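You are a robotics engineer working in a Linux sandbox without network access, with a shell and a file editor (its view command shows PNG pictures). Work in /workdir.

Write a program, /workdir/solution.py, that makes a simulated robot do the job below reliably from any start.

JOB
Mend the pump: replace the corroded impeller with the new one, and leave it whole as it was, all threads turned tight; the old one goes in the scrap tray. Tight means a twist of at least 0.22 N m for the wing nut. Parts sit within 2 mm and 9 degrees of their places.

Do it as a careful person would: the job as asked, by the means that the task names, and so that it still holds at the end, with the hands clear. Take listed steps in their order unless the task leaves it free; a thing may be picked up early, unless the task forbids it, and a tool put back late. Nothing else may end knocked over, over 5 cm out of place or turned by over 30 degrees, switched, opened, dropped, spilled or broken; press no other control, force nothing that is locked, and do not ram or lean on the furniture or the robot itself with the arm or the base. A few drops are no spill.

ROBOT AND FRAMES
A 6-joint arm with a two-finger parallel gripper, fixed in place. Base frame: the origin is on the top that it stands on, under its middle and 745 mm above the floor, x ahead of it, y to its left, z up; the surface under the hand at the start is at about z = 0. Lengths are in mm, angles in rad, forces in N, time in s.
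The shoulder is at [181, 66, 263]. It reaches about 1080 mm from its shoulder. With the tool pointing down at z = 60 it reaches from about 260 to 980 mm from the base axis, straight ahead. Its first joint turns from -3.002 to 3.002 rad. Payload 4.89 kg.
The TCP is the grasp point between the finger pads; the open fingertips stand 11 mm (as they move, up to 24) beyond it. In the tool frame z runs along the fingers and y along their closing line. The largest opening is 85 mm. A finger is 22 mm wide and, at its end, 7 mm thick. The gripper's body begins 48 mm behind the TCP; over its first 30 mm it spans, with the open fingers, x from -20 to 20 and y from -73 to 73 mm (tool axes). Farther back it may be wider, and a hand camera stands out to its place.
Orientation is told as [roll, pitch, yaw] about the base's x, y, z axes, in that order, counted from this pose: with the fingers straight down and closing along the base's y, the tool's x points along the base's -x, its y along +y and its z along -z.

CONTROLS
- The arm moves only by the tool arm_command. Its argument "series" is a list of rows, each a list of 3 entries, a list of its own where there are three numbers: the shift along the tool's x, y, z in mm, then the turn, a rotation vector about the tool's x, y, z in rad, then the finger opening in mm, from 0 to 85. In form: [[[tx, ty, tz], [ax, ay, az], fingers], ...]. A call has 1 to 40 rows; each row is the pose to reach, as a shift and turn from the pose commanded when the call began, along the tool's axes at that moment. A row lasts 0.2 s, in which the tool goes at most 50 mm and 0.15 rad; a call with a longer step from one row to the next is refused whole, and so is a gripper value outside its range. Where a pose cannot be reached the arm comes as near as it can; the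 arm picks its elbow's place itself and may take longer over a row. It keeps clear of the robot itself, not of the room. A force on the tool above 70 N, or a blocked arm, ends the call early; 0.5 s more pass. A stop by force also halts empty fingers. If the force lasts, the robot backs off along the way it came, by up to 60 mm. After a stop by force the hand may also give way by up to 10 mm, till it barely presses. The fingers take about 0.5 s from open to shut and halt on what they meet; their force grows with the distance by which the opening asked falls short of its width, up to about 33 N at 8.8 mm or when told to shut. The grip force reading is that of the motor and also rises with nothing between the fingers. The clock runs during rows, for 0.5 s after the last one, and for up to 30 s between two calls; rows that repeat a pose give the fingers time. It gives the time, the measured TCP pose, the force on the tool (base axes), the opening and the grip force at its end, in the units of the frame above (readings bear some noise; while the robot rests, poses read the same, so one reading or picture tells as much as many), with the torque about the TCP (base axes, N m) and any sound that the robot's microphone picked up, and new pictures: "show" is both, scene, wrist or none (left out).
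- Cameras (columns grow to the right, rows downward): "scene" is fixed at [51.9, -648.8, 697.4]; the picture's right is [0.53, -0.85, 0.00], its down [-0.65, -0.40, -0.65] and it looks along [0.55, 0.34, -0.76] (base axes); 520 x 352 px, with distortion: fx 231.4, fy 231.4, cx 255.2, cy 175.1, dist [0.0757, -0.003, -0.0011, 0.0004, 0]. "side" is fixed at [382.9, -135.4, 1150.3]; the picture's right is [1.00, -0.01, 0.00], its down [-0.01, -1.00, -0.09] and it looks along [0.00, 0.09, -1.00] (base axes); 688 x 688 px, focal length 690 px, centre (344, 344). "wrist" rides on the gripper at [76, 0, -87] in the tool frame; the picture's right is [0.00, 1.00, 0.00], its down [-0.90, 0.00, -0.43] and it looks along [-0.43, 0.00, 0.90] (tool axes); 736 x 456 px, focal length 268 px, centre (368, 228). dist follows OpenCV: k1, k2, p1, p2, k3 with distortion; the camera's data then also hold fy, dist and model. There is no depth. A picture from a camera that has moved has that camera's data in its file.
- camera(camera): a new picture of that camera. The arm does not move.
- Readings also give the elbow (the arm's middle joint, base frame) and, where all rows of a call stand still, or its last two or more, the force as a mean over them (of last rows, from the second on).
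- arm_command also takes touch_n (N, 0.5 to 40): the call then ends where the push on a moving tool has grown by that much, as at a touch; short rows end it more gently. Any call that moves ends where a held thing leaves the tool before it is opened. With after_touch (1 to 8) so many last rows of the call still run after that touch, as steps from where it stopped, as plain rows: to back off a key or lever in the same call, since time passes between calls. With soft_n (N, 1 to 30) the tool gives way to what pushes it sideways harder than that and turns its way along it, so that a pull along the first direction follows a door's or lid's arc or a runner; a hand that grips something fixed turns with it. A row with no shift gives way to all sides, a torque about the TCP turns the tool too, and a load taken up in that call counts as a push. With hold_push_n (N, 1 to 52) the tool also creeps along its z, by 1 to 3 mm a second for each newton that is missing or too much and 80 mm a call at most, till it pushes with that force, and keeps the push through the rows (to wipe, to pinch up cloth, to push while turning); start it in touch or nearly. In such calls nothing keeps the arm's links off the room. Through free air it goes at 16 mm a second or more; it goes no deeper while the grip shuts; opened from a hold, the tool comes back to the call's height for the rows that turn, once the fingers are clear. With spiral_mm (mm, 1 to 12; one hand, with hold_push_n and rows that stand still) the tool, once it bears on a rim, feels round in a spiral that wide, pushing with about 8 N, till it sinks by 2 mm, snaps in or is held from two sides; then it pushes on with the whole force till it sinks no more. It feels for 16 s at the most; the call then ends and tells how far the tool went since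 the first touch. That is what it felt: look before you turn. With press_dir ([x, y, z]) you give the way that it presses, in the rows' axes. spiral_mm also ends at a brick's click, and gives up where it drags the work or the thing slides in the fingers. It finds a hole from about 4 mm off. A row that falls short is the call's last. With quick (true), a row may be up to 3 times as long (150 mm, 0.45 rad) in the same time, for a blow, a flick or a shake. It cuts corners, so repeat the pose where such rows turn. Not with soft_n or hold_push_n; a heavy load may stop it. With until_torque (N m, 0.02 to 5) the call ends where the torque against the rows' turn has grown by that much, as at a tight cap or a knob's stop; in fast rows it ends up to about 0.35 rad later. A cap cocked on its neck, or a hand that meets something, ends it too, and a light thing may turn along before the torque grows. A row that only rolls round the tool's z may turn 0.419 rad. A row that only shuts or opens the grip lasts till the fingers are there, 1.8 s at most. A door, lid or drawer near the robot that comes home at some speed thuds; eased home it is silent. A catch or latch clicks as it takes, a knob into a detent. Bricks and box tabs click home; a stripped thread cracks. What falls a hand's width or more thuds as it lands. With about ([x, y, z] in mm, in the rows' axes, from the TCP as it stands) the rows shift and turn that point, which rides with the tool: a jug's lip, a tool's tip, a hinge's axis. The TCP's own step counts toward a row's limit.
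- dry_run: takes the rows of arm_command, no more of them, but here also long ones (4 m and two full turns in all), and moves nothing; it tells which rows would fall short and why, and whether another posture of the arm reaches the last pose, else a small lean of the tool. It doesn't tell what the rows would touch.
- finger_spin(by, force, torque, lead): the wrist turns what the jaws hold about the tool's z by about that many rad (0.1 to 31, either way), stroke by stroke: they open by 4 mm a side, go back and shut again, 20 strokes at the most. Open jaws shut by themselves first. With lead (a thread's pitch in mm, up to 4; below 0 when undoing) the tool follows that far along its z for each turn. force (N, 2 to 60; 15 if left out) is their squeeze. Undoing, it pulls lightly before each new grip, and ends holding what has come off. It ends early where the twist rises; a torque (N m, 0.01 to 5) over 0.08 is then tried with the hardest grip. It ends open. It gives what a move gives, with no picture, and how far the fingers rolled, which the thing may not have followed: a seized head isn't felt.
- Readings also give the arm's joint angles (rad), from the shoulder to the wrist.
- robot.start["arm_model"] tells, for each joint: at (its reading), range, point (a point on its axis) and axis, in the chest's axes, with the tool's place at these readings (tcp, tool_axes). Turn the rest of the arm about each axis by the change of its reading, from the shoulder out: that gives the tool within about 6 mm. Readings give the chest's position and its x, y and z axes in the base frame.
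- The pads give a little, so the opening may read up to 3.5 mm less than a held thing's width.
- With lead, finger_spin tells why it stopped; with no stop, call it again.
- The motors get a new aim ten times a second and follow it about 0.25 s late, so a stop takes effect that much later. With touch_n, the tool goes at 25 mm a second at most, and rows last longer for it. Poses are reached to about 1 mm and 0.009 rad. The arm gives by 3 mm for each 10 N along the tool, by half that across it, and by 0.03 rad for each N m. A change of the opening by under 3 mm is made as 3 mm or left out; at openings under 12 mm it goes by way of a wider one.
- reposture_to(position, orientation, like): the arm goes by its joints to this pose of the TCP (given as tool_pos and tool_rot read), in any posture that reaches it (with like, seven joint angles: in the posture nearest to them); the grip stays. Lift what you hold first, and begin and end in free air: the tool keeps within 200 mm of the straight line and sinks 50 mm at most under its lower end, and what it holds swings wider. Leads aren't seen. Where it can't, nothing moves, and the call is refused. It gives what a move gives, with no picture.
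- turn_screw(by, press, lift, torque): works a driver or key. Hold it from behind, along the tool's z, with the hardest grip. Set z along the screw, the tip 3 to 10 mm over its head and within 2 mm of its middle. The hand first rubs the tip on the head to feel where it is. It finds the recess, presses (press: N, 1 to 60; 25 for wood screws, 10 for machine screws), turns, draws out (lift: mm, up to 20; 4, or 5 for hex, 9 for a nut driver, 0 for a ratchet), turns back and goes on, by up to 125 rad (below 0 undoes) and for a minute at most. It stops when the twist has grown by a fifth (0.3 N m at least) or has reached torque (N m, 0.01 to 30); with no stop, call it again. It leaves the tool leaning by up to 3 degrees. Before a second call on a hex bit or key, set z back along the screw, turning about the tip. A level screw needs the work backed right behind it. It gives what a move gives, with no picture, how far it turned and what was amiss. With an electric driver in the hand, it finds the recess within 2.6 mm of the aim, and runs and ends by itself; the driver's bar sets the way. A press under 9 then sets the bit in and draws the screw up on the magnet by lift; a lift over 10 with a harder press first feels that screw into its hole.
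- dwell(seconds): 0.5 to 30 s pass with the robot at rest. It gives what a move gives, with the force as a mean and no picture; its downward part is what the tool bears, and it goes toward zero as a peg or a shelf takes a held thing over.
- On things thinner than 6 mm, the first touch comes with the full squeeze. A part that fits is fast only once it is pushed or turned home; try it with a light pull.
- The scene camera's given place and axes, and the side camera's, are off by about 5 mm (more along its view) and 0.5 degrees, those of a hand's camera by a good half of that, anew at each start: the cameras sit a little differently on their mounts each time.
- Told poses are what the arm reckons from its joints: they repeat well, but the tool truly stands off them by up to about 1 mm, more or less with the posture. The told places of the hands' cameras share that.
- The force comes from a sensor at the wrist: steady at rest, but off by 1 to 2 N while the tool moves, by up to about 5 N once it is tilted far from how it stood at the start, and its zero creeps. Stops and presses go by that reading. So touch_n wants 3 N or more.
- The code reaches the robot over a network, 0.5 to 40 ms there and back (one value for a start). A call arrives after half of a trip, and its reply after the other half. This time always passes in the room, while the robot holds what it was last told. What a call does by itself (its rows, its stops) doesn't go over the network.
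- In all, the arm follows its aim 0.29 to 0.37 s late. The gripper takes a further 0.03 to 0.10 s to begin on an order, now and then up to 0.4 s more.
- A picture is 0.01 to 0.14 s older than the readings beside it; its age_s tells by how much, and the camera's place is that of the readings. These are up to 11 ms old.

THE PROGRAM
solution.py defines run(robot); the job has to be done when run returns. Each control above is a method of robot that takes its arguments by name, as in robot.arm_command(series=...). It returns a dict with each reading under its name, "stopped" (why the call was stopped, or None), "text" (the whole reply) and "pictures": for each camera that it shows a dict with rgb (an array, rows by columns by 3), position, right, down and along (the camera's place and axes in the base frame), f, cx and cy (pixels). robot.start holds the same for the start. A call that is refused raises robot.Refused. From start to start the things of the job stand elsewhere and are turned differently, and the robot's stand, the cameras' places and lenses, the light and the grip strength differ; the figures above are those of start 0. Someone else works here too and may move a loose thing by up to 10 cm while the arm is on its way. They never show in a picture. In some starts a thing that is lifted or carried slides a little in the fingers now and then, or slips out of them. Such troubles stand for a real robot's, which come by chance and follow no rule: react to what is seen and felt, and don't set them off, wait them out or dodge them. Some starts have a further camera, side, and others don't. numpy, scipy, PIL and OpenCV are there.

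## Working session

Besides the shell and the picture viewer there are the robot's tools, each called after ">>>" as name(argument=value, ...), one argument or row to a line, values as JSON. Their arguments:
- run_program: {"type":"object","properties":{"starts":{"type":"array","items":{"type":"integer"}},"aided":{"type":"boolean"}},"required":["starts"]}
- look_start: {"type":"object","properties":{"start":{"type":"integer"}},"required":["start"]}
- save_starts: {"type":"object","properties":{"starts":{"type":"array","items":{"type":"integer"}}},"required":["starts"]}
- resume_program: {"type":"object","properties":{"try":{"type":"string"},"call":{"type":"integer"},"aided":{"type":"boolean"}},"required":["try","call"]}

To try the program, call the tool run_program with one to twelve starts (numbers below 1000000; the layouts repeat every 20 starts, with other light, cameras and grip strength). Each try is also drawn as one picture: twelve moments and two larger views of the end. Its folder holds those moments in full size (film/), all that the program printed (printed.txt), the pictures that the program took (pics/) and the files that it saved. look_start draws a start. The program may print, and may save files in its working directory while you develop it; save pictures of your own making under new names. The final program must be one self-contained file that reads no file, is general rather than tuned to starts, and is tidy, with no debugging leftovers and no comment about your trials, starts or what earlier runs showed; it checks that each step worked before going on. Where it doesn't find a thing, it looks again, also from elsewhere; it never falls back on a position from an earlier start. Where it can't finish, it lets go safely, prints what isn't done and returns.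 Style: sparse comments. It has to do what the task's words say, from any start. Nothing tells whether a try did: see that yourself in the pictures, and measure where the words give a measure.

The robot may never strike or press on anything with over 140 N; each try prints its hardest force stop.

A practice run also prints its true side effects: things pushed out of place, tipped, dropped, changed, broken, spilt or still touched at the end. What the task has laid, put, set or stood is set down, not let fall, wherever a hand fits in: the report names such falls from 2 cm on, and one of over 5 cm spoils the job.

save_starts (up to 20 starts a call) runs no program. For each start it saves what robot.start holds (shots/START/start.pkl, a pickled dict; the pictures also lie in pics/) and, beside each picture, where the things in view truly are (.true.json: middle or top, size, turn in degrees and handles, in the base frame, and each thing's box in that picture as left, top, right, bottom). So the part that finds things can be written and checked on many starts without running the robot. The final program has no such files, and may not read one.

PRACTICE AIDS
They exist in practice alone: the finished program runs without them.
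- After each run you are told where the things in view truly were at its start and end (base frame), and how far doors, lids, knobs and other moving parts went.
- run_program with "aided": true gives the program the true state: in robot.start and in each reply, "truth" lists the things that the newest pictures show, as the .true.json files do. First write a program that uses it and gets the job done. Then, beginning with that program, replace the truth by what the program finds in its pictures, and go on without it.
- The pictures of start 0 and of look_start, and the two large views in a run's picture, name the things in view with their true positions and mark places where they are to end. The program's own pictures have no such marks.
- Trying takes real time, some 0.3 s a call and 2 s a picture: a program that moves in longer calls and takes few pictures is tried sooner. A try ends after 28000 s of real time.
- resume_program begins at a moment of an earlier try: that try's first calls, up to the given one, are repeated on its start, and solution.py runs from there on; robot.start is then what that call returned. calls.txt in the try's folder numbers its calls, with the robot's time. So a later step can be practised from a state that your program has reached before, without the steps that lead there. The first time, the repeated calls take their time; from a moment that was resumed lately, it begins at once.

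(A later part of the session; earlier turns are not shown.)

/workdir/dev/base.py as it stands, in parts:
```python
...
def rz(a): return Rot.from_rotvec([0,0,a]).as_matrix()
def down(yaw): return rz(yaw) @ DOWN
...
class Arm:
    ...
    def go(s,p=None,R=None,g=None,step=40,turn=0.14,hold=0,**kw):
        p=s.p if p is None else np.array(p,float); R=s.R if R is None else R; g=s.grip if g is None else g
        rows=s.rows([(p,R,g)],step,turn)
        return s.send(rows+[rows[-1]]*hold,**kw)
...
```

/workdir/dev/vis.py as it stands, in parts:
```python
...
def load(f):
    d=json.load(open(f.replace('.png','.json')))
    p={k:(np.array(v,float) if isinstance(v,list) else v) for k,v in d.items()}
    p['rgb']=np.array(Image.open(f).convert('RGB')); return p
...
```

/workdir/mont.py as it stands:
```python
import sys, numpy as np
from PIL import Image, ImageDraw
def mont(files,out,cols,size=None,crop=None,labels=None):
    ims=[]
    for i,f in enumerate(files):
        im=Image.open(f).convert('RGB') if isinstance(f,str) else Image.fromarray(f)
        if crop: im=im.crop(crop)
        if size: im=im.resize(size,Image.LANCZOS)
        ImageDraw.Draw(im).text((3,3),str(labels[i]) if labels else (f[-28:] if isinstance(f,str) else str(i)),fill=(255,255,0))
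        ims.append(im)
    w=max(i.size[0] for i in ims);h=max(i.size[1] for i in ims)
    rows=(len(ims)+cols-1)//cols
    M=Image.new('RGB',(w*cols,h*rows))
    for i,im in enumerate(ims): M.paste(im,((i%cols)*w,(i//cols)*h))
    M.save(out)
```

>>> run_program(
  starts=[12,8],
  aided=true,
)

```text
start 12: the program ran to its end; ended at 5 s after 264 calls; force stops 0; side effects: none; picture: runs/012_start12/film.png
truly, at the start (base frame, mm): new impeller middle [450.0, -135.0, 13.0], turned -66.0 degrees; pump cover middle [281.0, -144.0, 176.0], turned -45.0 degrees; wing nut middle [243.0, -85.0, 171.0], turned -45.0 degrees; wing nut middle [339.0, -181.0, 171.0], turned -45.0 degrees; corroded impeller middle [291.0, -133.0, 165.0], turned -45.0 degrees; scrap tray inside top [542.0, -285.0, 4.0], turned 168.0 degrees
truly, at the end (base frame, mm): new impeller middle [450.0, -135.0, 13.0], turned -66.0 degrees; pump cover middle [281.0, -144.0, 176.0], turned -45.0 degrees; wing nut middle [243.0, -85.0, 171.0], turned -45.0 degrees; wing nut middle [339.0, -181.0, 171.0], turned -45.0 degrees; corroded impeller middle [291.0, -133.0, 165.0], turned -45.0 degrees; scrap tray inside top [542.0, -285.0, 4.0], turned 168.0 degrees; scrap tray middle [542.0, -285.0, 14.0], turned 168.0 degrees
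'yaw': -66.0, 'tilt': 0, 'foot_top_z': [0.0, 25.0]}, {'name': 'pump cover', 'centre': [281.0, -144.0, 176.0], 'size': [160.0, 122.0, 52.0], 'yaw': -45.0, 'tilt': 0, 'foot_top_z': [150.0, 202.0]}, {'name': 'wing nut', 'centre': [243.0, -85.0, 171.0], 'size': [34.0, 15.0, 22.0], 'yaw': -45.0, 'tilt': 0, 'foot_top_z': [160.0, 182.0]}, {'name': 'wing nut', 'centre': [339.0, -181.0, 171.0], 'size': [34.0, 15.0, 22.0], 'yaw': -45.0, 'tilt': 0, 'foot_top_z': [160.0, 182.0]}, {'name': 'corroded impeller', 'centre': [291.0, -133.0, 165.0], 'size': [62.0, 62.0, 25.0], 'yaw': -45.0, 'tilt': 0, 'foot_top_z': [152.0, 177.0]}, {'name': 'scrap tray inside', 'top': [542.0, -285.0, 4.0], 'size': [100.0, 120.0], 'yaw': 168.0}, {'name': 'scrap tray', 'centre': [542.0, -285.0, 14.0], 'size': [110.0, 130.0, 28.0], 'yaw': 168.0, 'tilt': 0, 'foot_top_z': [0.0, 28.0]}], 'pictures': {}}
0.78 {'stopped': None, 'would fall short': "row 2 (row 2: the arm would meet the robot's body; short by 68.0 mm and 0.0 rad; no clear posture reaches the last pose from here; it does with the tool turned by [-0.192, 0.192, 0.0] rad about the base axes)", 'truth': [{'name': 'new impeller', 'centre': [450.0, -135.0, 13.0], 'size': [62.0, 62.0, 25.0], 'yaw': -66.0, 'tilt': 0, 'foot_top_z': [0.0, 25.0]}, {'name': 'pump cover', 'centre': [281.0, -144.0, 176.0], 'size': [160.0, 122.0, 52.0], 'yaw': -45.0, 'tilt': 0, 'foot_top_z': [150.0, 202.0]}, {'name': 'wing nut', 'centre': [243.0, -85.0, 171.0], 'size': [34.0, 15.0, 22.0], 'yaw': -45.0, 'tilt': 0, 'foot_top_z': [160.0, 182.0]}, {'name': 'wing nut', 'centre': [339.0, -181.0, 171.0], 'size': [34.0, 15.0, 22.0], 'yaw': -45.0, 'tilt': 0, 'foot_top_z': [160.0, 182.0]}, {'name': 'corroded impeller', 'centre': [291.0, -133.0, 165.0], 'size': [62.0, 62.0, 25.0], 'yaw': -45.0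, 'tilt': 0, 'foot_top_z': [152.0, 177.0]}, {'name': 'scrap tray inside', 'top': [542.0, -285.0, 4.0], 'size': [100.0, 120.0], 'yaw': 168.0}, {'name': 'scrap tray', 'centre': [542.0, -285.0, 14.0], 'size': [110.0, 130.0, 28.0], 'yaw': 168.0, 'tilt': 0, 'foot_top_z': [0.0, 28.0]}], 'pictures': {}}
z 30
10 xxxx......
0 xxxx......
-10 xxxx......
-20 xxxx......
-30 xxxx......
-40 xxxx......
-50 xxx.......
-60 xxx.......
-70 xxx.......
-80 xxxxx....x
-90 xxxxxxxx.x
-100 xxxxxxxxxx
-110 xxxxxxxxxx
z 190
10 xx........
0 xx........
-10 xx........
-20 x.........
-30 x.........
-40 ..........
-50 ..........
-60 ..........
-70 ..........
-80 ..xxx....x
-90 .xxxxx.x.x
-100 xxxxxxxxxx
-110 xxxxxxxxxx

start 8: the program ran to its end; ended at 12 s after 264 calls; force stops 0; side effects: none; picture: runs/012_start8/film.png
truly, at the start (base frame, mm): new impeller middle [353.0, -374.0, 13.0], turned -135.0 degrees; pump cover middle [245.0, -250.0, 176.0], turned -45.0 degrees; wing nut middle [208.0, -191.0, 171.0], turned -45.0 degrees; wing nut middle [304.0, -287.0, 171.0], turned -45.0 degrees; corroded impeller middle [256.0, -239.0, 165.0], turned -45.0 degrees; scrap tray inside top [559.0, -396.0, 4.0], turned -45.0 degrees
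truly, at the end (base frame, mm): new impeller middle [353.0, -374.0, 13.0], turned -135.0 degrees; pump cover middle [245.0, -250.0, 176.0], turned -45.0 degrees; wing nut middle [208.0, -191.0, 171.0], turned -45.0 degrees; wing nut middle [304.0, -287.0, 171.0], turned -45.0 degrees; corroded impeller middle [256.0, -239.0, 165.0], turned -45.0 degrees; scrap tray inside top [559.0, -396.0, 4.0], turned -45.0 degrees; scrap tray middle [559.0, -396.0, 14.0], turned -45.0 degrees
': 0, 'foot_top_z': [0.0, 28.0]}], 'pictures': {}}
-2.3 {'stopped': None, 'every row is in reach': '', 'truth': [{'name': 'new impeller', 'centre': [353.0, -374.0, 13.0], 'size': [62.0, 62.0, 25.0], 'yaw': -135.0, 'tilt': 0, 'foot_top_z': [0.0, 25.0]}, {'name': 'pump cover', 'centre': [245.0, -250.0, 176.0], 'size': [160.0, 122.0, 52.0], 'yaw': -45.0, 'tilt': 0, 'foot_top_z': [150.0, 202.0]}, {'name': 'wing nut', 'centre': [208.0, -191.0, 171.0], 'size': [34.0, 15.0, 22.0], 'yaw': -45.0, 'tilt': 0, 'foot_top_z': [160.0, 182.0]}, {'name': 'wing nut', 'centre': [304.0, -287.0, 171.0], 'size': [34.0, 15.0, 22.0], 'yaw': -45.0, 'tilt': 0, 'foot_top_z': [160.0, 182.0]}, {'name': 'corroded impeller', 'centre': [256.0, -239.0, 165.0], 'size': [62.0, 62.0, 25.0], 'yaw': -45.0, 'tilt': 0, 'foot_top_z': [152.0, 177.0]}, {'name': 'scrap tray inside', 'top': [559.0, -396.0, 4.0], 'size': [100.0, 120.0], 'yaw': -45.0}, {'name': 'scrap tray', 'centre': [559.0, -396.0, 14.0], 'size': [110.0, 130.0, 28.0], 'yaw': -45.0, 'tilt': 0, 'foot_top_z': [0.0, 28.0]}], 'pictures': {}}
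0.78 {'stopped': None, 'every row is in reach': '', 'truth': [{'name': 'new impeller', 'centre': [353.0, -374.0, 13.0], 'size': [62.0, 62.0, 25.0], 'yaw': -135.0, 'tilt': 0, 'foot_top_z': [0.0, 25.0]}, {'name': 'pump cover', 'centre': [245.0, -250.0, 176.0], 'size': [160.0, 122.0, 52.0], 'yaw': -45.0, 'tilt': 0, 'foot_top_z': [150.0, 202.0]}, {'name': 'wing nut', 'centre': [208.0, -191.0, 171.0], 'size': [34.0, 15.0, 22.0], 'yaw': -45.0, 'tilt': 0, 'foot_top_z': [160.0, 182.0]}, {'name': 'wing nut', 'centre': [304.0, -287.0, 171.0], 'size': [34.0, 15.0, 22.0], 'yaw': -45.0, 'tilt': 0, 'foot_top_z': [160.0, 182.0]}, {'name': 'corroded impeller', 'centre': [256.0, -239.0, 165.0], 'size': [62.0, 62.0, 25.0], 'yaw': -45.0, 'tilt': 0, 'foot_top_z': [152.0, 177.0]}, {'name': 'scrap tray inside', 'top': [559.0, -396.0, 4.0], 'size': [100.0, 120.0], 'yaw': -45.0}, {'name': 'scrap tray', 'centre': [559.0, -396.0, 14.0], 'size': [110.0, 130.0, 28.0], 'yaw': -45.0, 'tilt': 0, 'foot_top_z': [0.0, 28.0]}], 'pictures': {}}
z 30
10 xxxx......
0 xxxx......
-10 xxxx......
-20 xxxx......
-30 xxxx......
-40 xxxx......
-50 xxx.......
-60 xxx.......
-70 xxx.......
-80 xxxxx....x
-90 xxxxxxx..x
-100 xxxxxxxxxx
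-110 xxxxxxxxxx
z 190
10 xx........
0 xx........
-10 xx........
-20 x.........
-30 x.........
-40 ..........
-50 ..........
-60 ..........
-70 ..........
-80 ..xxx....x
-90 .xxxxx...x
-100 xxxxxxxxxx
-110 xxxxxxxxxx
```

```bash
cd /workdir; head -4 runs/012_start12/printed.txt | sed "s/'truth.*//" | cut -c1-400;  head -4 runs/012_start8/printed.txt | sed "s/'truth.*//" | cut -c1-400; python3 -c "
from mont import *
mont(['runs/011_start12/film/'+f for f in sorted(__import__('os').listdir('runs/011_start12/film'))[-3:]],'v/a.png',3)"; python3 - <<'E'
import pickle,numpy as np
for s in (0,12,15):
    d=pickle.load(open(f'/workdir/shots/{s}/start.pkl','rb')); print(d['joint angles'],d['arm_model']['range'],d['arm_model']['point'])
E
```

```text
1  t 1.9 cmd [ 420. -250.  330.] pos [419.6, -250.2, 329.9] [0.007, 0.003, -0.801] F [-0.1, -0.4, 0.2] T [0.06, 0.01, 0.0] w 85.2 0.0 j -0.12   {}
-0.785 {'stopped': None, 'would fall short': "row 2 (row 2: the arm would meet the robot's body; short by 37.0 mm and 0.0 rad; no clear posture reaches the last pose from here; it does with the tool turned by [-0.192, 0.192, 0.0] rad about the base axes)", 
-2.3 {'stopped': None, 'would fall short': "row 2 (row 2: the arm would meet the robot's body; short by 64.0 mm and 0.0 rad; no clear posture reaches the last pose from here; it does with the tool turned by [0.175, 0.192, 0.0] rad about the base axes)", 
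0.78 {'stopped': None, 'would fall short': "row 2 (row 2: the arm would meet the robot's body; short by 68.0 mm and 0.0 rad; no clear posture reaches the last pose from here; it does with the tool turned by [-0.192, 0.192, 0.0] rad about the base axes)", 
1  t 2.0 cmd [ 420. -250.  330.] pos [420.3, -249.9, 330.5] [0.005, 0.002, -0.801] F [0.4, 0.0, 0.0] T [-0.01, 0.05, 0.0] w 85.0 0.2 j -0.119   {}
-0.785 {'stopped': None, 'every row is in reach': '', 
-2.3 {'stopped': None, 'every row is in reach': '', 
0.78 {'stopped': None, 'every row is in reach': '', 
[-1.073, -0.077, 0.0, 1.845, 1.766, 1.571, -1.075] [[-2.96706, 2.96706], [-1.65806, 1.95477], [0.0, 0.0], [0.03491, 2.86234], [-1.15192, 4.76475], [-2.96706, 2.96706], [-3.05433, 3.05433]] [[60.0, 0.0, 0.0], [181.3, 65.7, 0.0], [181.3, 65.7, 0.0], [50.5, 32.3, 423.8], [233.6, -305.8, 347.5], [345.3, -245.3, 347.5], [392.9, -333.1, 247.4]]
[-0.483, -0.216, 0.0, 1.812, 1.595, 1.571, -0.482] [[-2.96706, 2.96706], [-1.65806, 1.95477], [0.0, 0.0], [0.03491, 2.86234], [-1.15192, 4.76475], [-2.96706, 2.96706], [-3.05433, 3.05433]] [[60.0, 0.0, 0.0], [124.0, 122.2, 0.0], [124.0, 122.2, 0.0], [-17.8, 48.7, 415.1], [329.3, -133.2, 405.8], [388.3, -20.7, 405.8], [476.9, -67.1, 305.8]]
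[-1.407, -0.096, 0.0, 1.78, 1.682, 1.571, -1.407] [[-2.96706, 2.96706], [-1.65806, 1.95477], [0.0, 0.0], [0.03491, 2.86234], [-1.15192, 4.76475], [-2.96706, 2.96706], [-3.05433, 3.05433]] [[60.0, 0.0, 0.0], [196.1, 22.6, 0.0], [196.1, 22.6, 0.0], [60.2, 41.7, 423.0], [124.0, -342.6, 379.2], [249.3, -321.8, 379.2], [265.6, -420.4, 279.2]]
```

View /workdir/v/a.png

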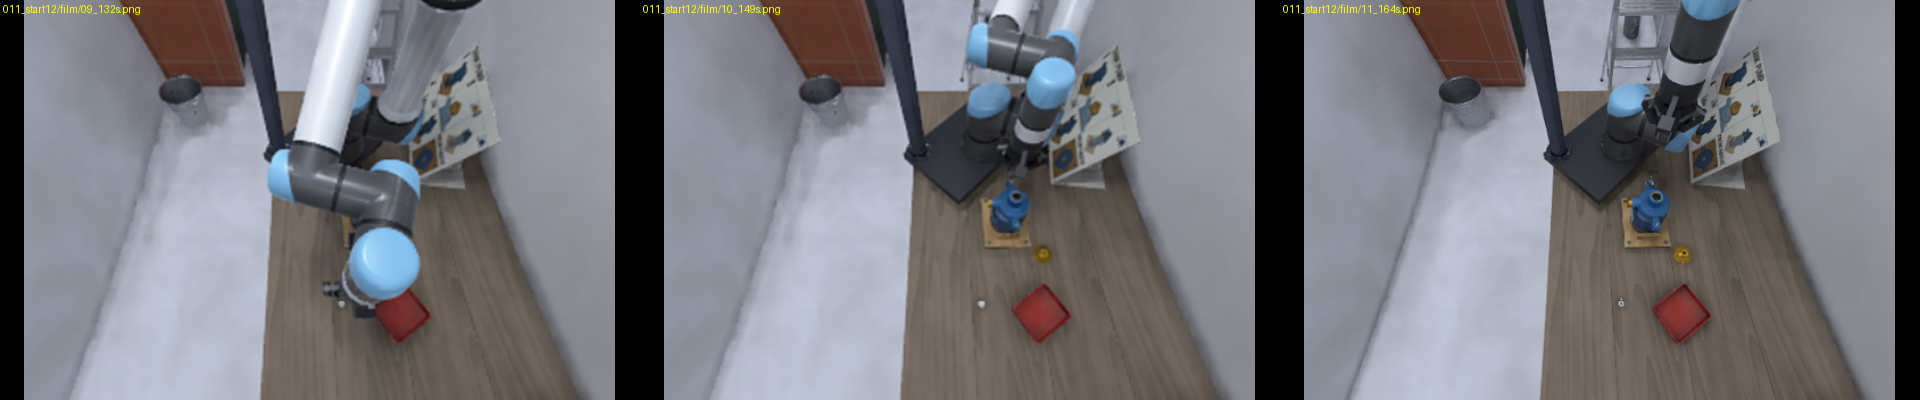

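```bash
cd /workdir; cat > dev/e5.py <<'E'
import re
def dry(a,ways,g=16.):
    ser=[[ (a.R.T@(np.array(p)-a.p)).tolist(), Rot.from_matrix(a.R.T@R).as_rotvec().tolist(), g] for p,R in ways]
    r=a.r.dry_run(series=ser)
    return r.get('would fall short','ok')
def run(robot):
    a=Arm(robot)
    nuts=[np.array(o['centre']) for o in a.last['truth'] if o['name']=='wing nut']
    n=min(nuts,key=lambda q:np.linalg.norm(q[:2]))*[1,1,0]
    a.go(n+Z*330,down(-1.15),g=16,hold=2)
    print(a.last['joint angles'],a.last['elbow'])
    for d in np.arange(-3.0,3.01,0.25):
        y=-1.15+d
        r=dry(a,[(n+Z*330,down(-1.15+d/2)),(n+Z*330,down(y)),(n+Z*194,down(y))])
        print(round(math.degrees(y)),r[:200])
E
cat dev/base.py dev/e5.py > solution.py
```

```text
(no output)
```

>>> run_program(
  starts=[12],
  aided=true,
)

```text
start 12: the program ran to its end; ended at 3 s after 26 calls; force stops 0; side effects: none; picture: runs/013_start12/film.png
truly, at the start (base frame, mm): new impeller middle [450.0, -135.0, 13.0], turned -66.0 degrees; pump cover middle [281.0, -144.0, 176.0], turned -45.0 degrees; wing nut middle [243.0, -85.0, 171.0], turned -45.0 degrees; wing nut middle [339.0, -181.0, 171.0], turned -45.0 degrees; corroded impeller middle [291.0, -133.0, 165.0], turned -45.0 degrees; scrap tray inside top [542.0, -285.0, 4.0], turned 168.0 degrees
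truly, at the end (base frame, mm): new impeller middle [450.0, -135.0, 13.0], turned -66.0 degrees; pump cover middle [281.0, -144.0, 176.0], turned -45.0 degrees; wing nut middle [243.0, -85.0, 171.0], turned -45.0 degrees; wing nut middle [339.0, -181.0, 171.0], turned -45.0 degrees; corroded impeller middle [291.0, -133.0, 165.0], turned -45.0 degrees; scrap tray inside top [542.0, -285.0, 4.0], turned 168.0 degrees
he arm would meet the robot's body; short by 16.0 mm and 0.0 rad; no clear posture reaches the last pose from here; it does with the tool turned by [0.262, 0.0, 0.0] rad about the base 
-166 row 3 (row 3: the arm would meet the robot's body; short by 27.0 mm and 0.0 rad; no clear posture reaches the last pose from here; it does with the tool turned by [0.262, 0.07, 0.0] rad about the base
-152 row 3 (row 3: the arm would meet the robot's body; short by 26.0 mm and 0.0 rad; no clear posture reaches the last pose from here; it does with the tool turned by [0.227, 0.122, 0.0] rad about the bas
-138 row 3 (row 3: the arm would meet the robot's body; short by 21.0 mm and 0.0 rad; no clear posture reaches the last pose from here; it does with the tool turned by [0.192, 0.175, 0.0] rad about the bas
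-123 ok
-109 ok
-95 row 3 (row 3: the arm would meet the robot's body; short by 31.0 mm and 0.0 rad; no clear posture reaches the last pose from here; it does with the tool turned by [0.017, 0.262, 0.0] rad about the bas
-80 row 3 (row 3: the arm would meet the robot's body; short by 43.0 mm and 0.0 rad; no clear posture reaches the last pose from here; it does with the tool turned by [-0.052, 0.262, 0.0] rad about the ba
-66 row 3 (row 3: the arm would meet the robot's body; short by 43.0 mm and 0.0 rad; no clear posture reaches the last pose from here; it does with the tool turned by [-0.105, 0.244, 0.0] rad about the ba
-52 row 3 (row 3: the arm would meet the robot's body; short by 41.0 mm and 0.0 rad; no clear posture reaches the last pose from here; it does with the tool turned by [-0.157, 0.209, 0.0] rad about the ba
-37 row 3 (row 3: the arm would meet the robot's body; short by 26.0 mm and 0.0 rad; no clear posture reaches the last pose from here; it does with the tool turned by [-0.209, 0.157, 0.0] rad about the ba
-23 ok
-9 ok
6 row 3 (row 3: the arm would meet the robot's body; short by 24.0 mm and 0.0 rad; no clear posture reaches the last pose from here; it does with the tool turned by [-0.209, 0.157, 0.0] rad about the ba
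20 row 3 (row 3: the arm would meet the robot's body; short by 24.0 mm and 0.0 rad; no clear posture reaches the last pose from here; it does with the tool turned by [-0.244, 0.105, 0.0] rad about the ba
34 row 3 (row 3: the arm would meet the robot's body; short by 27.0 mm and 0.0 rad; no clear posture reaches the last pose from here; it does with the tool turned by [-0.14, 0.209, 0.0] rad about the bas
49 ok
63 ok
77 ok
92 ok
106 ok
```

```bash
cd /workdir; head -8 runs/013_start12/printed.txt | cut -c1-220
```

```text
1  t 2.9 cmd [243. -85. 330.] pos [243.3, -84.9, 329.7] [-0.002, 0.002, -1.146] F [0.7, 0.6, 0.2] T [-0.06, 0.1, 0.0] w 16.4 0.1 j -0.01   {'mean force': [-0.12, 0.28, 0.05]}
[-1.157, -0.915, 0.0, 2.358, 1.442, 1.573, -0.01] [-68.9, 310.9, 521.9]
-238 ok
-223 ok
-209 ok
-195 ok
-180 row 3 (row 3: the arm would meet the robot's body; short by 16.0 mm and 0.0 rad; no clear posture reaches the last pose from here; it does with the tool turned by [0.262, 0.0, 0.0] rad about the base 
-166 row 3 (row 3: the arm would meet the robot's body; short by 27.0 mm and 0.0 rad; no clear posture reaches the last pose from here; it does with the tool turned by [0.262, 0.07, 0.0] rad about the base
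```

```bash
cd /workdir
cat > dev/e5.py <<'E'
import re
def dry(a,ways,g=16.):
    ser=[[ (a.R.T@(np.array(p)-a.p)).tolist(), Rot.from_matrix(a.R.T@R).as_rotvec().tolist(), g] for p,R in ways]
    r=a.r.dry_run(series=ser)
    return r.get('would fall short','ok')
def run(robot):
    a=Arm(robot)
    for n,g in (([243,-85,0],0),([243,-85,0],16),([243,-156,0],16),([208,-191,0],16),([279,-120,0],16)):
        n=np.array(n,float)
        a.go(n+Z*330,down(-1.15),g=g,hold=2)
        j1=a.last['joint angles'][0]
        out=[]
        for d in np.arange(-3.0,3.01,0.2):
            y=j1+d
            for lean in (0,0.02,0.04,0.06,0.09,0.12,0.16,0.2,0.26,0.32):
                R=Rot.from_rotvec(rz(j1)@[0,lean,0]).as_matrix()@down(y)
                p=n+Z*172-R[:,2]*24
                r=dry(a,[(n+Z*330,down(j1+d/2)),(p+Z*130,R),(p,R)],g)
                if r=='ok': break
            out.append('%.1f:%g'%(d,lean))
        print(n,g,j1,' '.join(out))
E
cat dev/base.py dev/e5.py > solution.py
```

```text
(no output)
```

>>> run_program(
  starts=[12],
  aided=true,
)

```text
start 12: the program ran to its end; ended at 12 s after 276 calls; force stops 0; side effects: none; picture: runs/014_start12/film.png
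truly, at the start (base frame, mm): new impeller middle [450.0, -135.0, 13.0], turned -66.0 degrees; pump cover middle [281.0, -144.0, 176.0], turned -45.0 degrees; wing nut middle [243.0, -85.0, 171.0], turned -45.0 degrees; wing nut middle [339.0, -181.0, 171.0], turned -45.0 degrees; corroded impeller middle [291.0, -133.0, 165.0], turned -45.0 degrees; scrap tray inside top [542.0, -285.0, 4.0], turned 168.0 degrees
truly, at the end (base frame, mm): new impeller middle [450.0, -135.0, 13.0], turned -66.0 degrees; pump cover middle [281.0, -144.0, 176.0], turned -45.0 degrees; wing nut middle [243.0, -85.0, 171.0], turned -45.0 degrees; wing nut middle [339.0, -181.0, 171.0], turned -45.0 degrees; corroded impeller middle [291.0, -133.0, 165.0], turned -45.0 degrees; scrap tray inside top [542.0, -285.0, 4.0], turned 168.0 degrees; scrap tray middle [542.0, -285.0, 14.0], turned 168.0 degrees
1  t 2.9 cmd [243. -85. 330.] pos [242.9, -85.0, 329.4] [0.005, 0.002, -1.15] F [-0.1, 0.3, -0.5] T [-0.03, 0.0, -0.01] w 0.0 24.4 j -0.019   {'mean force': [-0.4, 0.16, -0.25]}
[243. -85.   0.] 0 -1.169 -3.0:0 -2.8:0 -2.6:0 -2.4:0 -2.2:0 -2.0:0 -1.8:0.02 -1.6:0.02 -1.4:0.02 -1.2:0 -1.0:0 -0.8:0 -0.6:0.04 -0.4:0.12 -0.2:0.16 0.0:0.16 0.2:0.16 0.4:0.12 0.6:0.04 0.8:0 1.0:0 1.2:0 1.4:0.02 1.6:0.02 1.8:0.02 2.0:0 2.2:0 2.4:0 2.6:0 2.8:0 3.0:0
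2  t 5.2 cmd [243. -85. 330.] pos [242.9, -85.0, 329.5] [0.004, 0.002, -1.15] F [0.2, -0.1, -0.4] T [0.01, 0.04, -0.01] w 16.0 0.0 j -0.019   {'mean force': [-0.02, -0.05, -0.37]}
[243. -85.   0.] 16 -1.169 -3.0:0 -2.8:0 -2.6:0 -2.4:0 -2.2:0 -2.0:0.02 -1.8:0.04 -1.6:0.04 -1.4:0.06 -1.2:0.02 -1.0:0 -0.8:0 -0.6:0.04 -0.4:0.12 -0.2:0.16 0.0:0.16 0.2:0.16 0.4:0.12 0.6:0.04 0.8:0 1.0:0 1.2:0.04 1.4:0.06 1.6:0.04 1.8:0.04 2.0:0.02 2.2:0 2.4:0 2.6:0 2.8:0 3.0:0
3  t 7.5 cmd [ 243. -156.  330.] pos [243.1, -156.1, 329.7] [0.004, 0.002, -1.15] F [-0.5, 0.0, -0.3] T [0.0, -0.07, -0.01] w 16.0 0.0 j -0.152   {'mean force': [-0.1, -0.68, -0.06]}
[ 243. -156.    0.] 16 -1.302 -3.0:0.32 -2.8:0 -2.6:0 -2.4:0 -2.2:0 -2.0:0 -1.8:0 -1.6:0 -1.4:0 -1.2:0 -1.0:0 -0.8:0 -0.6:0 -0.4:0 -0.2:0 0.0:0 0.2:0 0.4:0 0.6:0 0.8:0 1.0:0 1.2:0 1.4:0 1.6:0 1.8:0 2.0:0 2.2:0 2.4:0 2.6:0 2.8:0 3.0:0
4  t 9.4 cmd [ 208. -191.  330.] pos [208.3, -191.2, 329.8] [0.004, 0.002, -1.15] F [0.1, 0.3, -0.3] T [-0.03, 0.03, 0.0] w 16.0 0.1 j -0.353   {'mean force': [-0.5, -0.09, -0.2]}
[ 208. -191.    0.] 16 -1.503 -3.0:0.32 -2.8:0.32 -2.6:0 -2.4:0 -2.2:0 -2.0:0 -1.8:0 -1.6:0 -1.4:0 -1.2:0 -1.0:0 -0.8:0 -0.6:0 -0.4:0 -0.2:0 0.0:0 0.2:0 0.4:0 0.6:0 0.8:0 1.0:0 1.2:0 1.4:0 1.6:0 1.8:0 2.0:0 2.2:0 2.4:0 2.6:0 2.8:0 3.0:0
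5  t 11.7 cmd [ 279. -120.  330.] pos [278.9, -120.0, 329.6] [0.0, 0.002, -1.15] F [0.2, -0.4, -0.2] T [0.06, 0.03, 0.0] w 16.0 0.1 j 0.082   {'mean force': [0.79, 0.23, -0.22]}
[ 279. -120.    0.] 16 -1.068 -3.0:0 -2.8:0 -2.6:0 -2.4:0 -2.2:0 -2.0:0 -1.8:0 -1.6:0 -1.4:0 -1.2:0 -1.0:0 -0.8:0 -0.6:0 -0.4:0 -0.2:0 0.0:0 0.2:0 0.4:0 0.6:0 0.8:0 1.0:0 1.2:0 1.4:0 1.6:0 1.8:0 2.0:0 2.2:0 2.4:0 2.6:0 2.8:0 3.0:0
```

```bash
cd /workdir && ls && cat dev/base.py && cat dev/vis.py && cat mont.py
```

```text
dev
mont.py
pics
runs
shots
solution.py
start0
v
import math
import numpy as np
import cv2
from scipy.spatial.transform import Rotation as Rot

DOWN = np.diag([-1.0, 1.0, -1.0])
def rz(a): return Rot.from_rotvec([0,0,a]).as_matrix()
def down(yaw): return rz(yaw) @ DOWN
def wrap(a, period=2*math.pi): return (a+period/2) % period - period/2

class Arm:
    def __init__(s, robot):
        s.r = robot; s.last = robot.start; s.grip = 85.0; s.n=0
        s.p, s.R = s.measured()
    def measured(s):
        return np.array(s.last['tool_pos'],float), Rot.from_euler('xyz', s.last['tool_rot']).as_matrix() @ DOWN
    def log(s, tag):
        L=s.last; s.n+=1
        print(s.n, tag, 't',L['time_s'],'cmd',np.round(s.p,1),'pos',L['tool_pos'],L['tool_rot'],'F',L['ft_force'],'T',L['torque'],'w',L['width'],L['finger_force'],'j',L['joint angles'][-1],'STOP' if L['stopped'] else '',L['stopped'] or '', {k:v for k,v in L.items() if k not in ('time_s','tool_pos','tool_rot','ft_force','torque','width','finger_force','joint angles','elbow','chest position','chest axes','pictures','text','stopped','truth',"joints allow a turn about the tool's z of")})
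    def rows(s, ways, step=40, turn=0.14):
        out=[]; p,R,g=s.p,s.R,s.grip
        for (q,Q,h) in ways:
            q=np.array(q,float)
            rv=Rot.from_matrix(R.T@Q).as_rotvec()
            n=max(1,math.ceil(np.linalg.norm(q-p)/step),math.ceil(np.linalg.norm(rv)/turn))
            for i in range(1,n+1):
                out.append((p+(q-p)*i/n, R@Rot.from_rotvec(rv*i/n).as_matrix(), h))
            p,R=q,Q
        return out
    def send(s, rows, tag='', **kw):
        while rows:
            part,rows=rows[:40],rows[40:]
            ser=[[ (s.R.T@(p-s.p)).tolist(), Rot.from_matrix(s.R.T@R).as_rotvec().tolist(), float(g)] for p,R,g in part]
            k=dict(kw)
            if rows: k.pop('show',None)
            s.last=s.r.arm_command(series=ser,**k)
            s.p,s.R,s.grip=part[-1]
            s.log(tag)
            if s.last['stopped'] or 'hold_push_n' in kw or 'soft_n' in kw:
                s.p,s.R=s.measured(); break
        return s.last
    def go(s,p=None,R=None,g=None,step=40,turn=0.14,hold=0,**kw):
        p=s.p if p is None else np.array(p,float); R=s.R if R is None else R; g=s.grip if g is None else g
        rows=s.rows([(p,R,g)],step,turn)
        return s.send(rows+[rows[-1]]*hold,**kw)
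    def call(s,name,**kw):
        s.last=getattr(s.r,name)(**kw); s.p,s.R=s.measured(); s.log(name+str(kw)); return s.last

def truth(rep,name):
    t=rep['truth']
    t=t['things'] if isinstance(t,dict) else t
    return [o for o in t if o['name']==name]

def tr(a,name):
    print('    TRUE',[(o['name'],o['centre'],o['yaw'],o['tilt']) for o in truth(a.last,name)])
Z=np.array([0,0,1.])
def roll(p,y0,y1,g,step=0.4,dz=0):
    n=math.ceil(abs(y1-y0)/step)
    return [(p+Z*dz*i/n,down(y0+(y1-y0)*i/n),g) for i in range(1,n+1)]
import json, numpy as np, cv2, math
from PIL import Image
def load(f):
    d=json.load(open(f.replace('.png','.json')))
    p={k:(np.array(v,float) if isinstance(v,list) else v) for k,v in d.items()}
    p['rgb']=np.array(Image.open(f).convert('RGB')); return p
def proj(p,X):
    A=np.array([p['right'],p['down'],p['along']]); q=(X-p['position'])@A.T
    return np.stack([p['cx']+p['f']*q[...,0]/q[...,2]-.5,p['cy']+p['f']*q[...,1]/q[...,2]-.5],-1)
def ortho(p,c,yaw,half,res):
    g=np.arange(-half,half+1e-6,res); a,b=np.meshgrid(g,-g)
    cs,sn=math.cos(yaw),math.sin(yaw)
    X=np.stack([c[0]+a*cs-b*sn,c[1]+a*sn+b*cs,a*0+c[2]],-1)
    m=proj(p,X).astype(np.float32)
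    return cv2.remap(p['rgb'],m[...,0],m[...,1],cv2.INTER_CUBIC)
def grid(im,half,res,step):
    im=im.copy()
    for t in np.arange(-half,half+1e-6,step):
        k=int(round((t+half)/res))
        if k<im.shape[0]:
            im[k,::4]=(255,255,255) if abs(t)>1e-6 else (255,0,0); im[::4,k]=(255,255,255) if abs(t)>1e-6 else (255,0,0)
    return im
import sys, numpy as np
from PIL import Image, ImageDraw
def mont(files,out,cols,size=None,crop=None,labels=None):
    ims=[]
    for i,f in enumerate(files):
        im=Image.open(f).convert('RGB') if isinstance(f,str) else Image.fromarray(f)
        if crop: im=im.crop(crop)
        if size: im=im.resize(size,Image.LANCZOS)
        ImageDraw.Draw(im).text((3,3),str(labels[i]) if labels else (f[-28:] if isinstance(f,str) else str(i)),fill=(255,255,0))
        ims.append(im)
    w=max(i.size[0] for i in ims);h=max(i.size[1] for i in ims)
    rows=(len(ims)+cols-1)//cols
    M=Image.new('RGB',(w*cols,h*rows))
    for i,im in enumerate(ims): M.paste(im,((i%cols)*w,(i//cols)*h))
    M.save(out)
```

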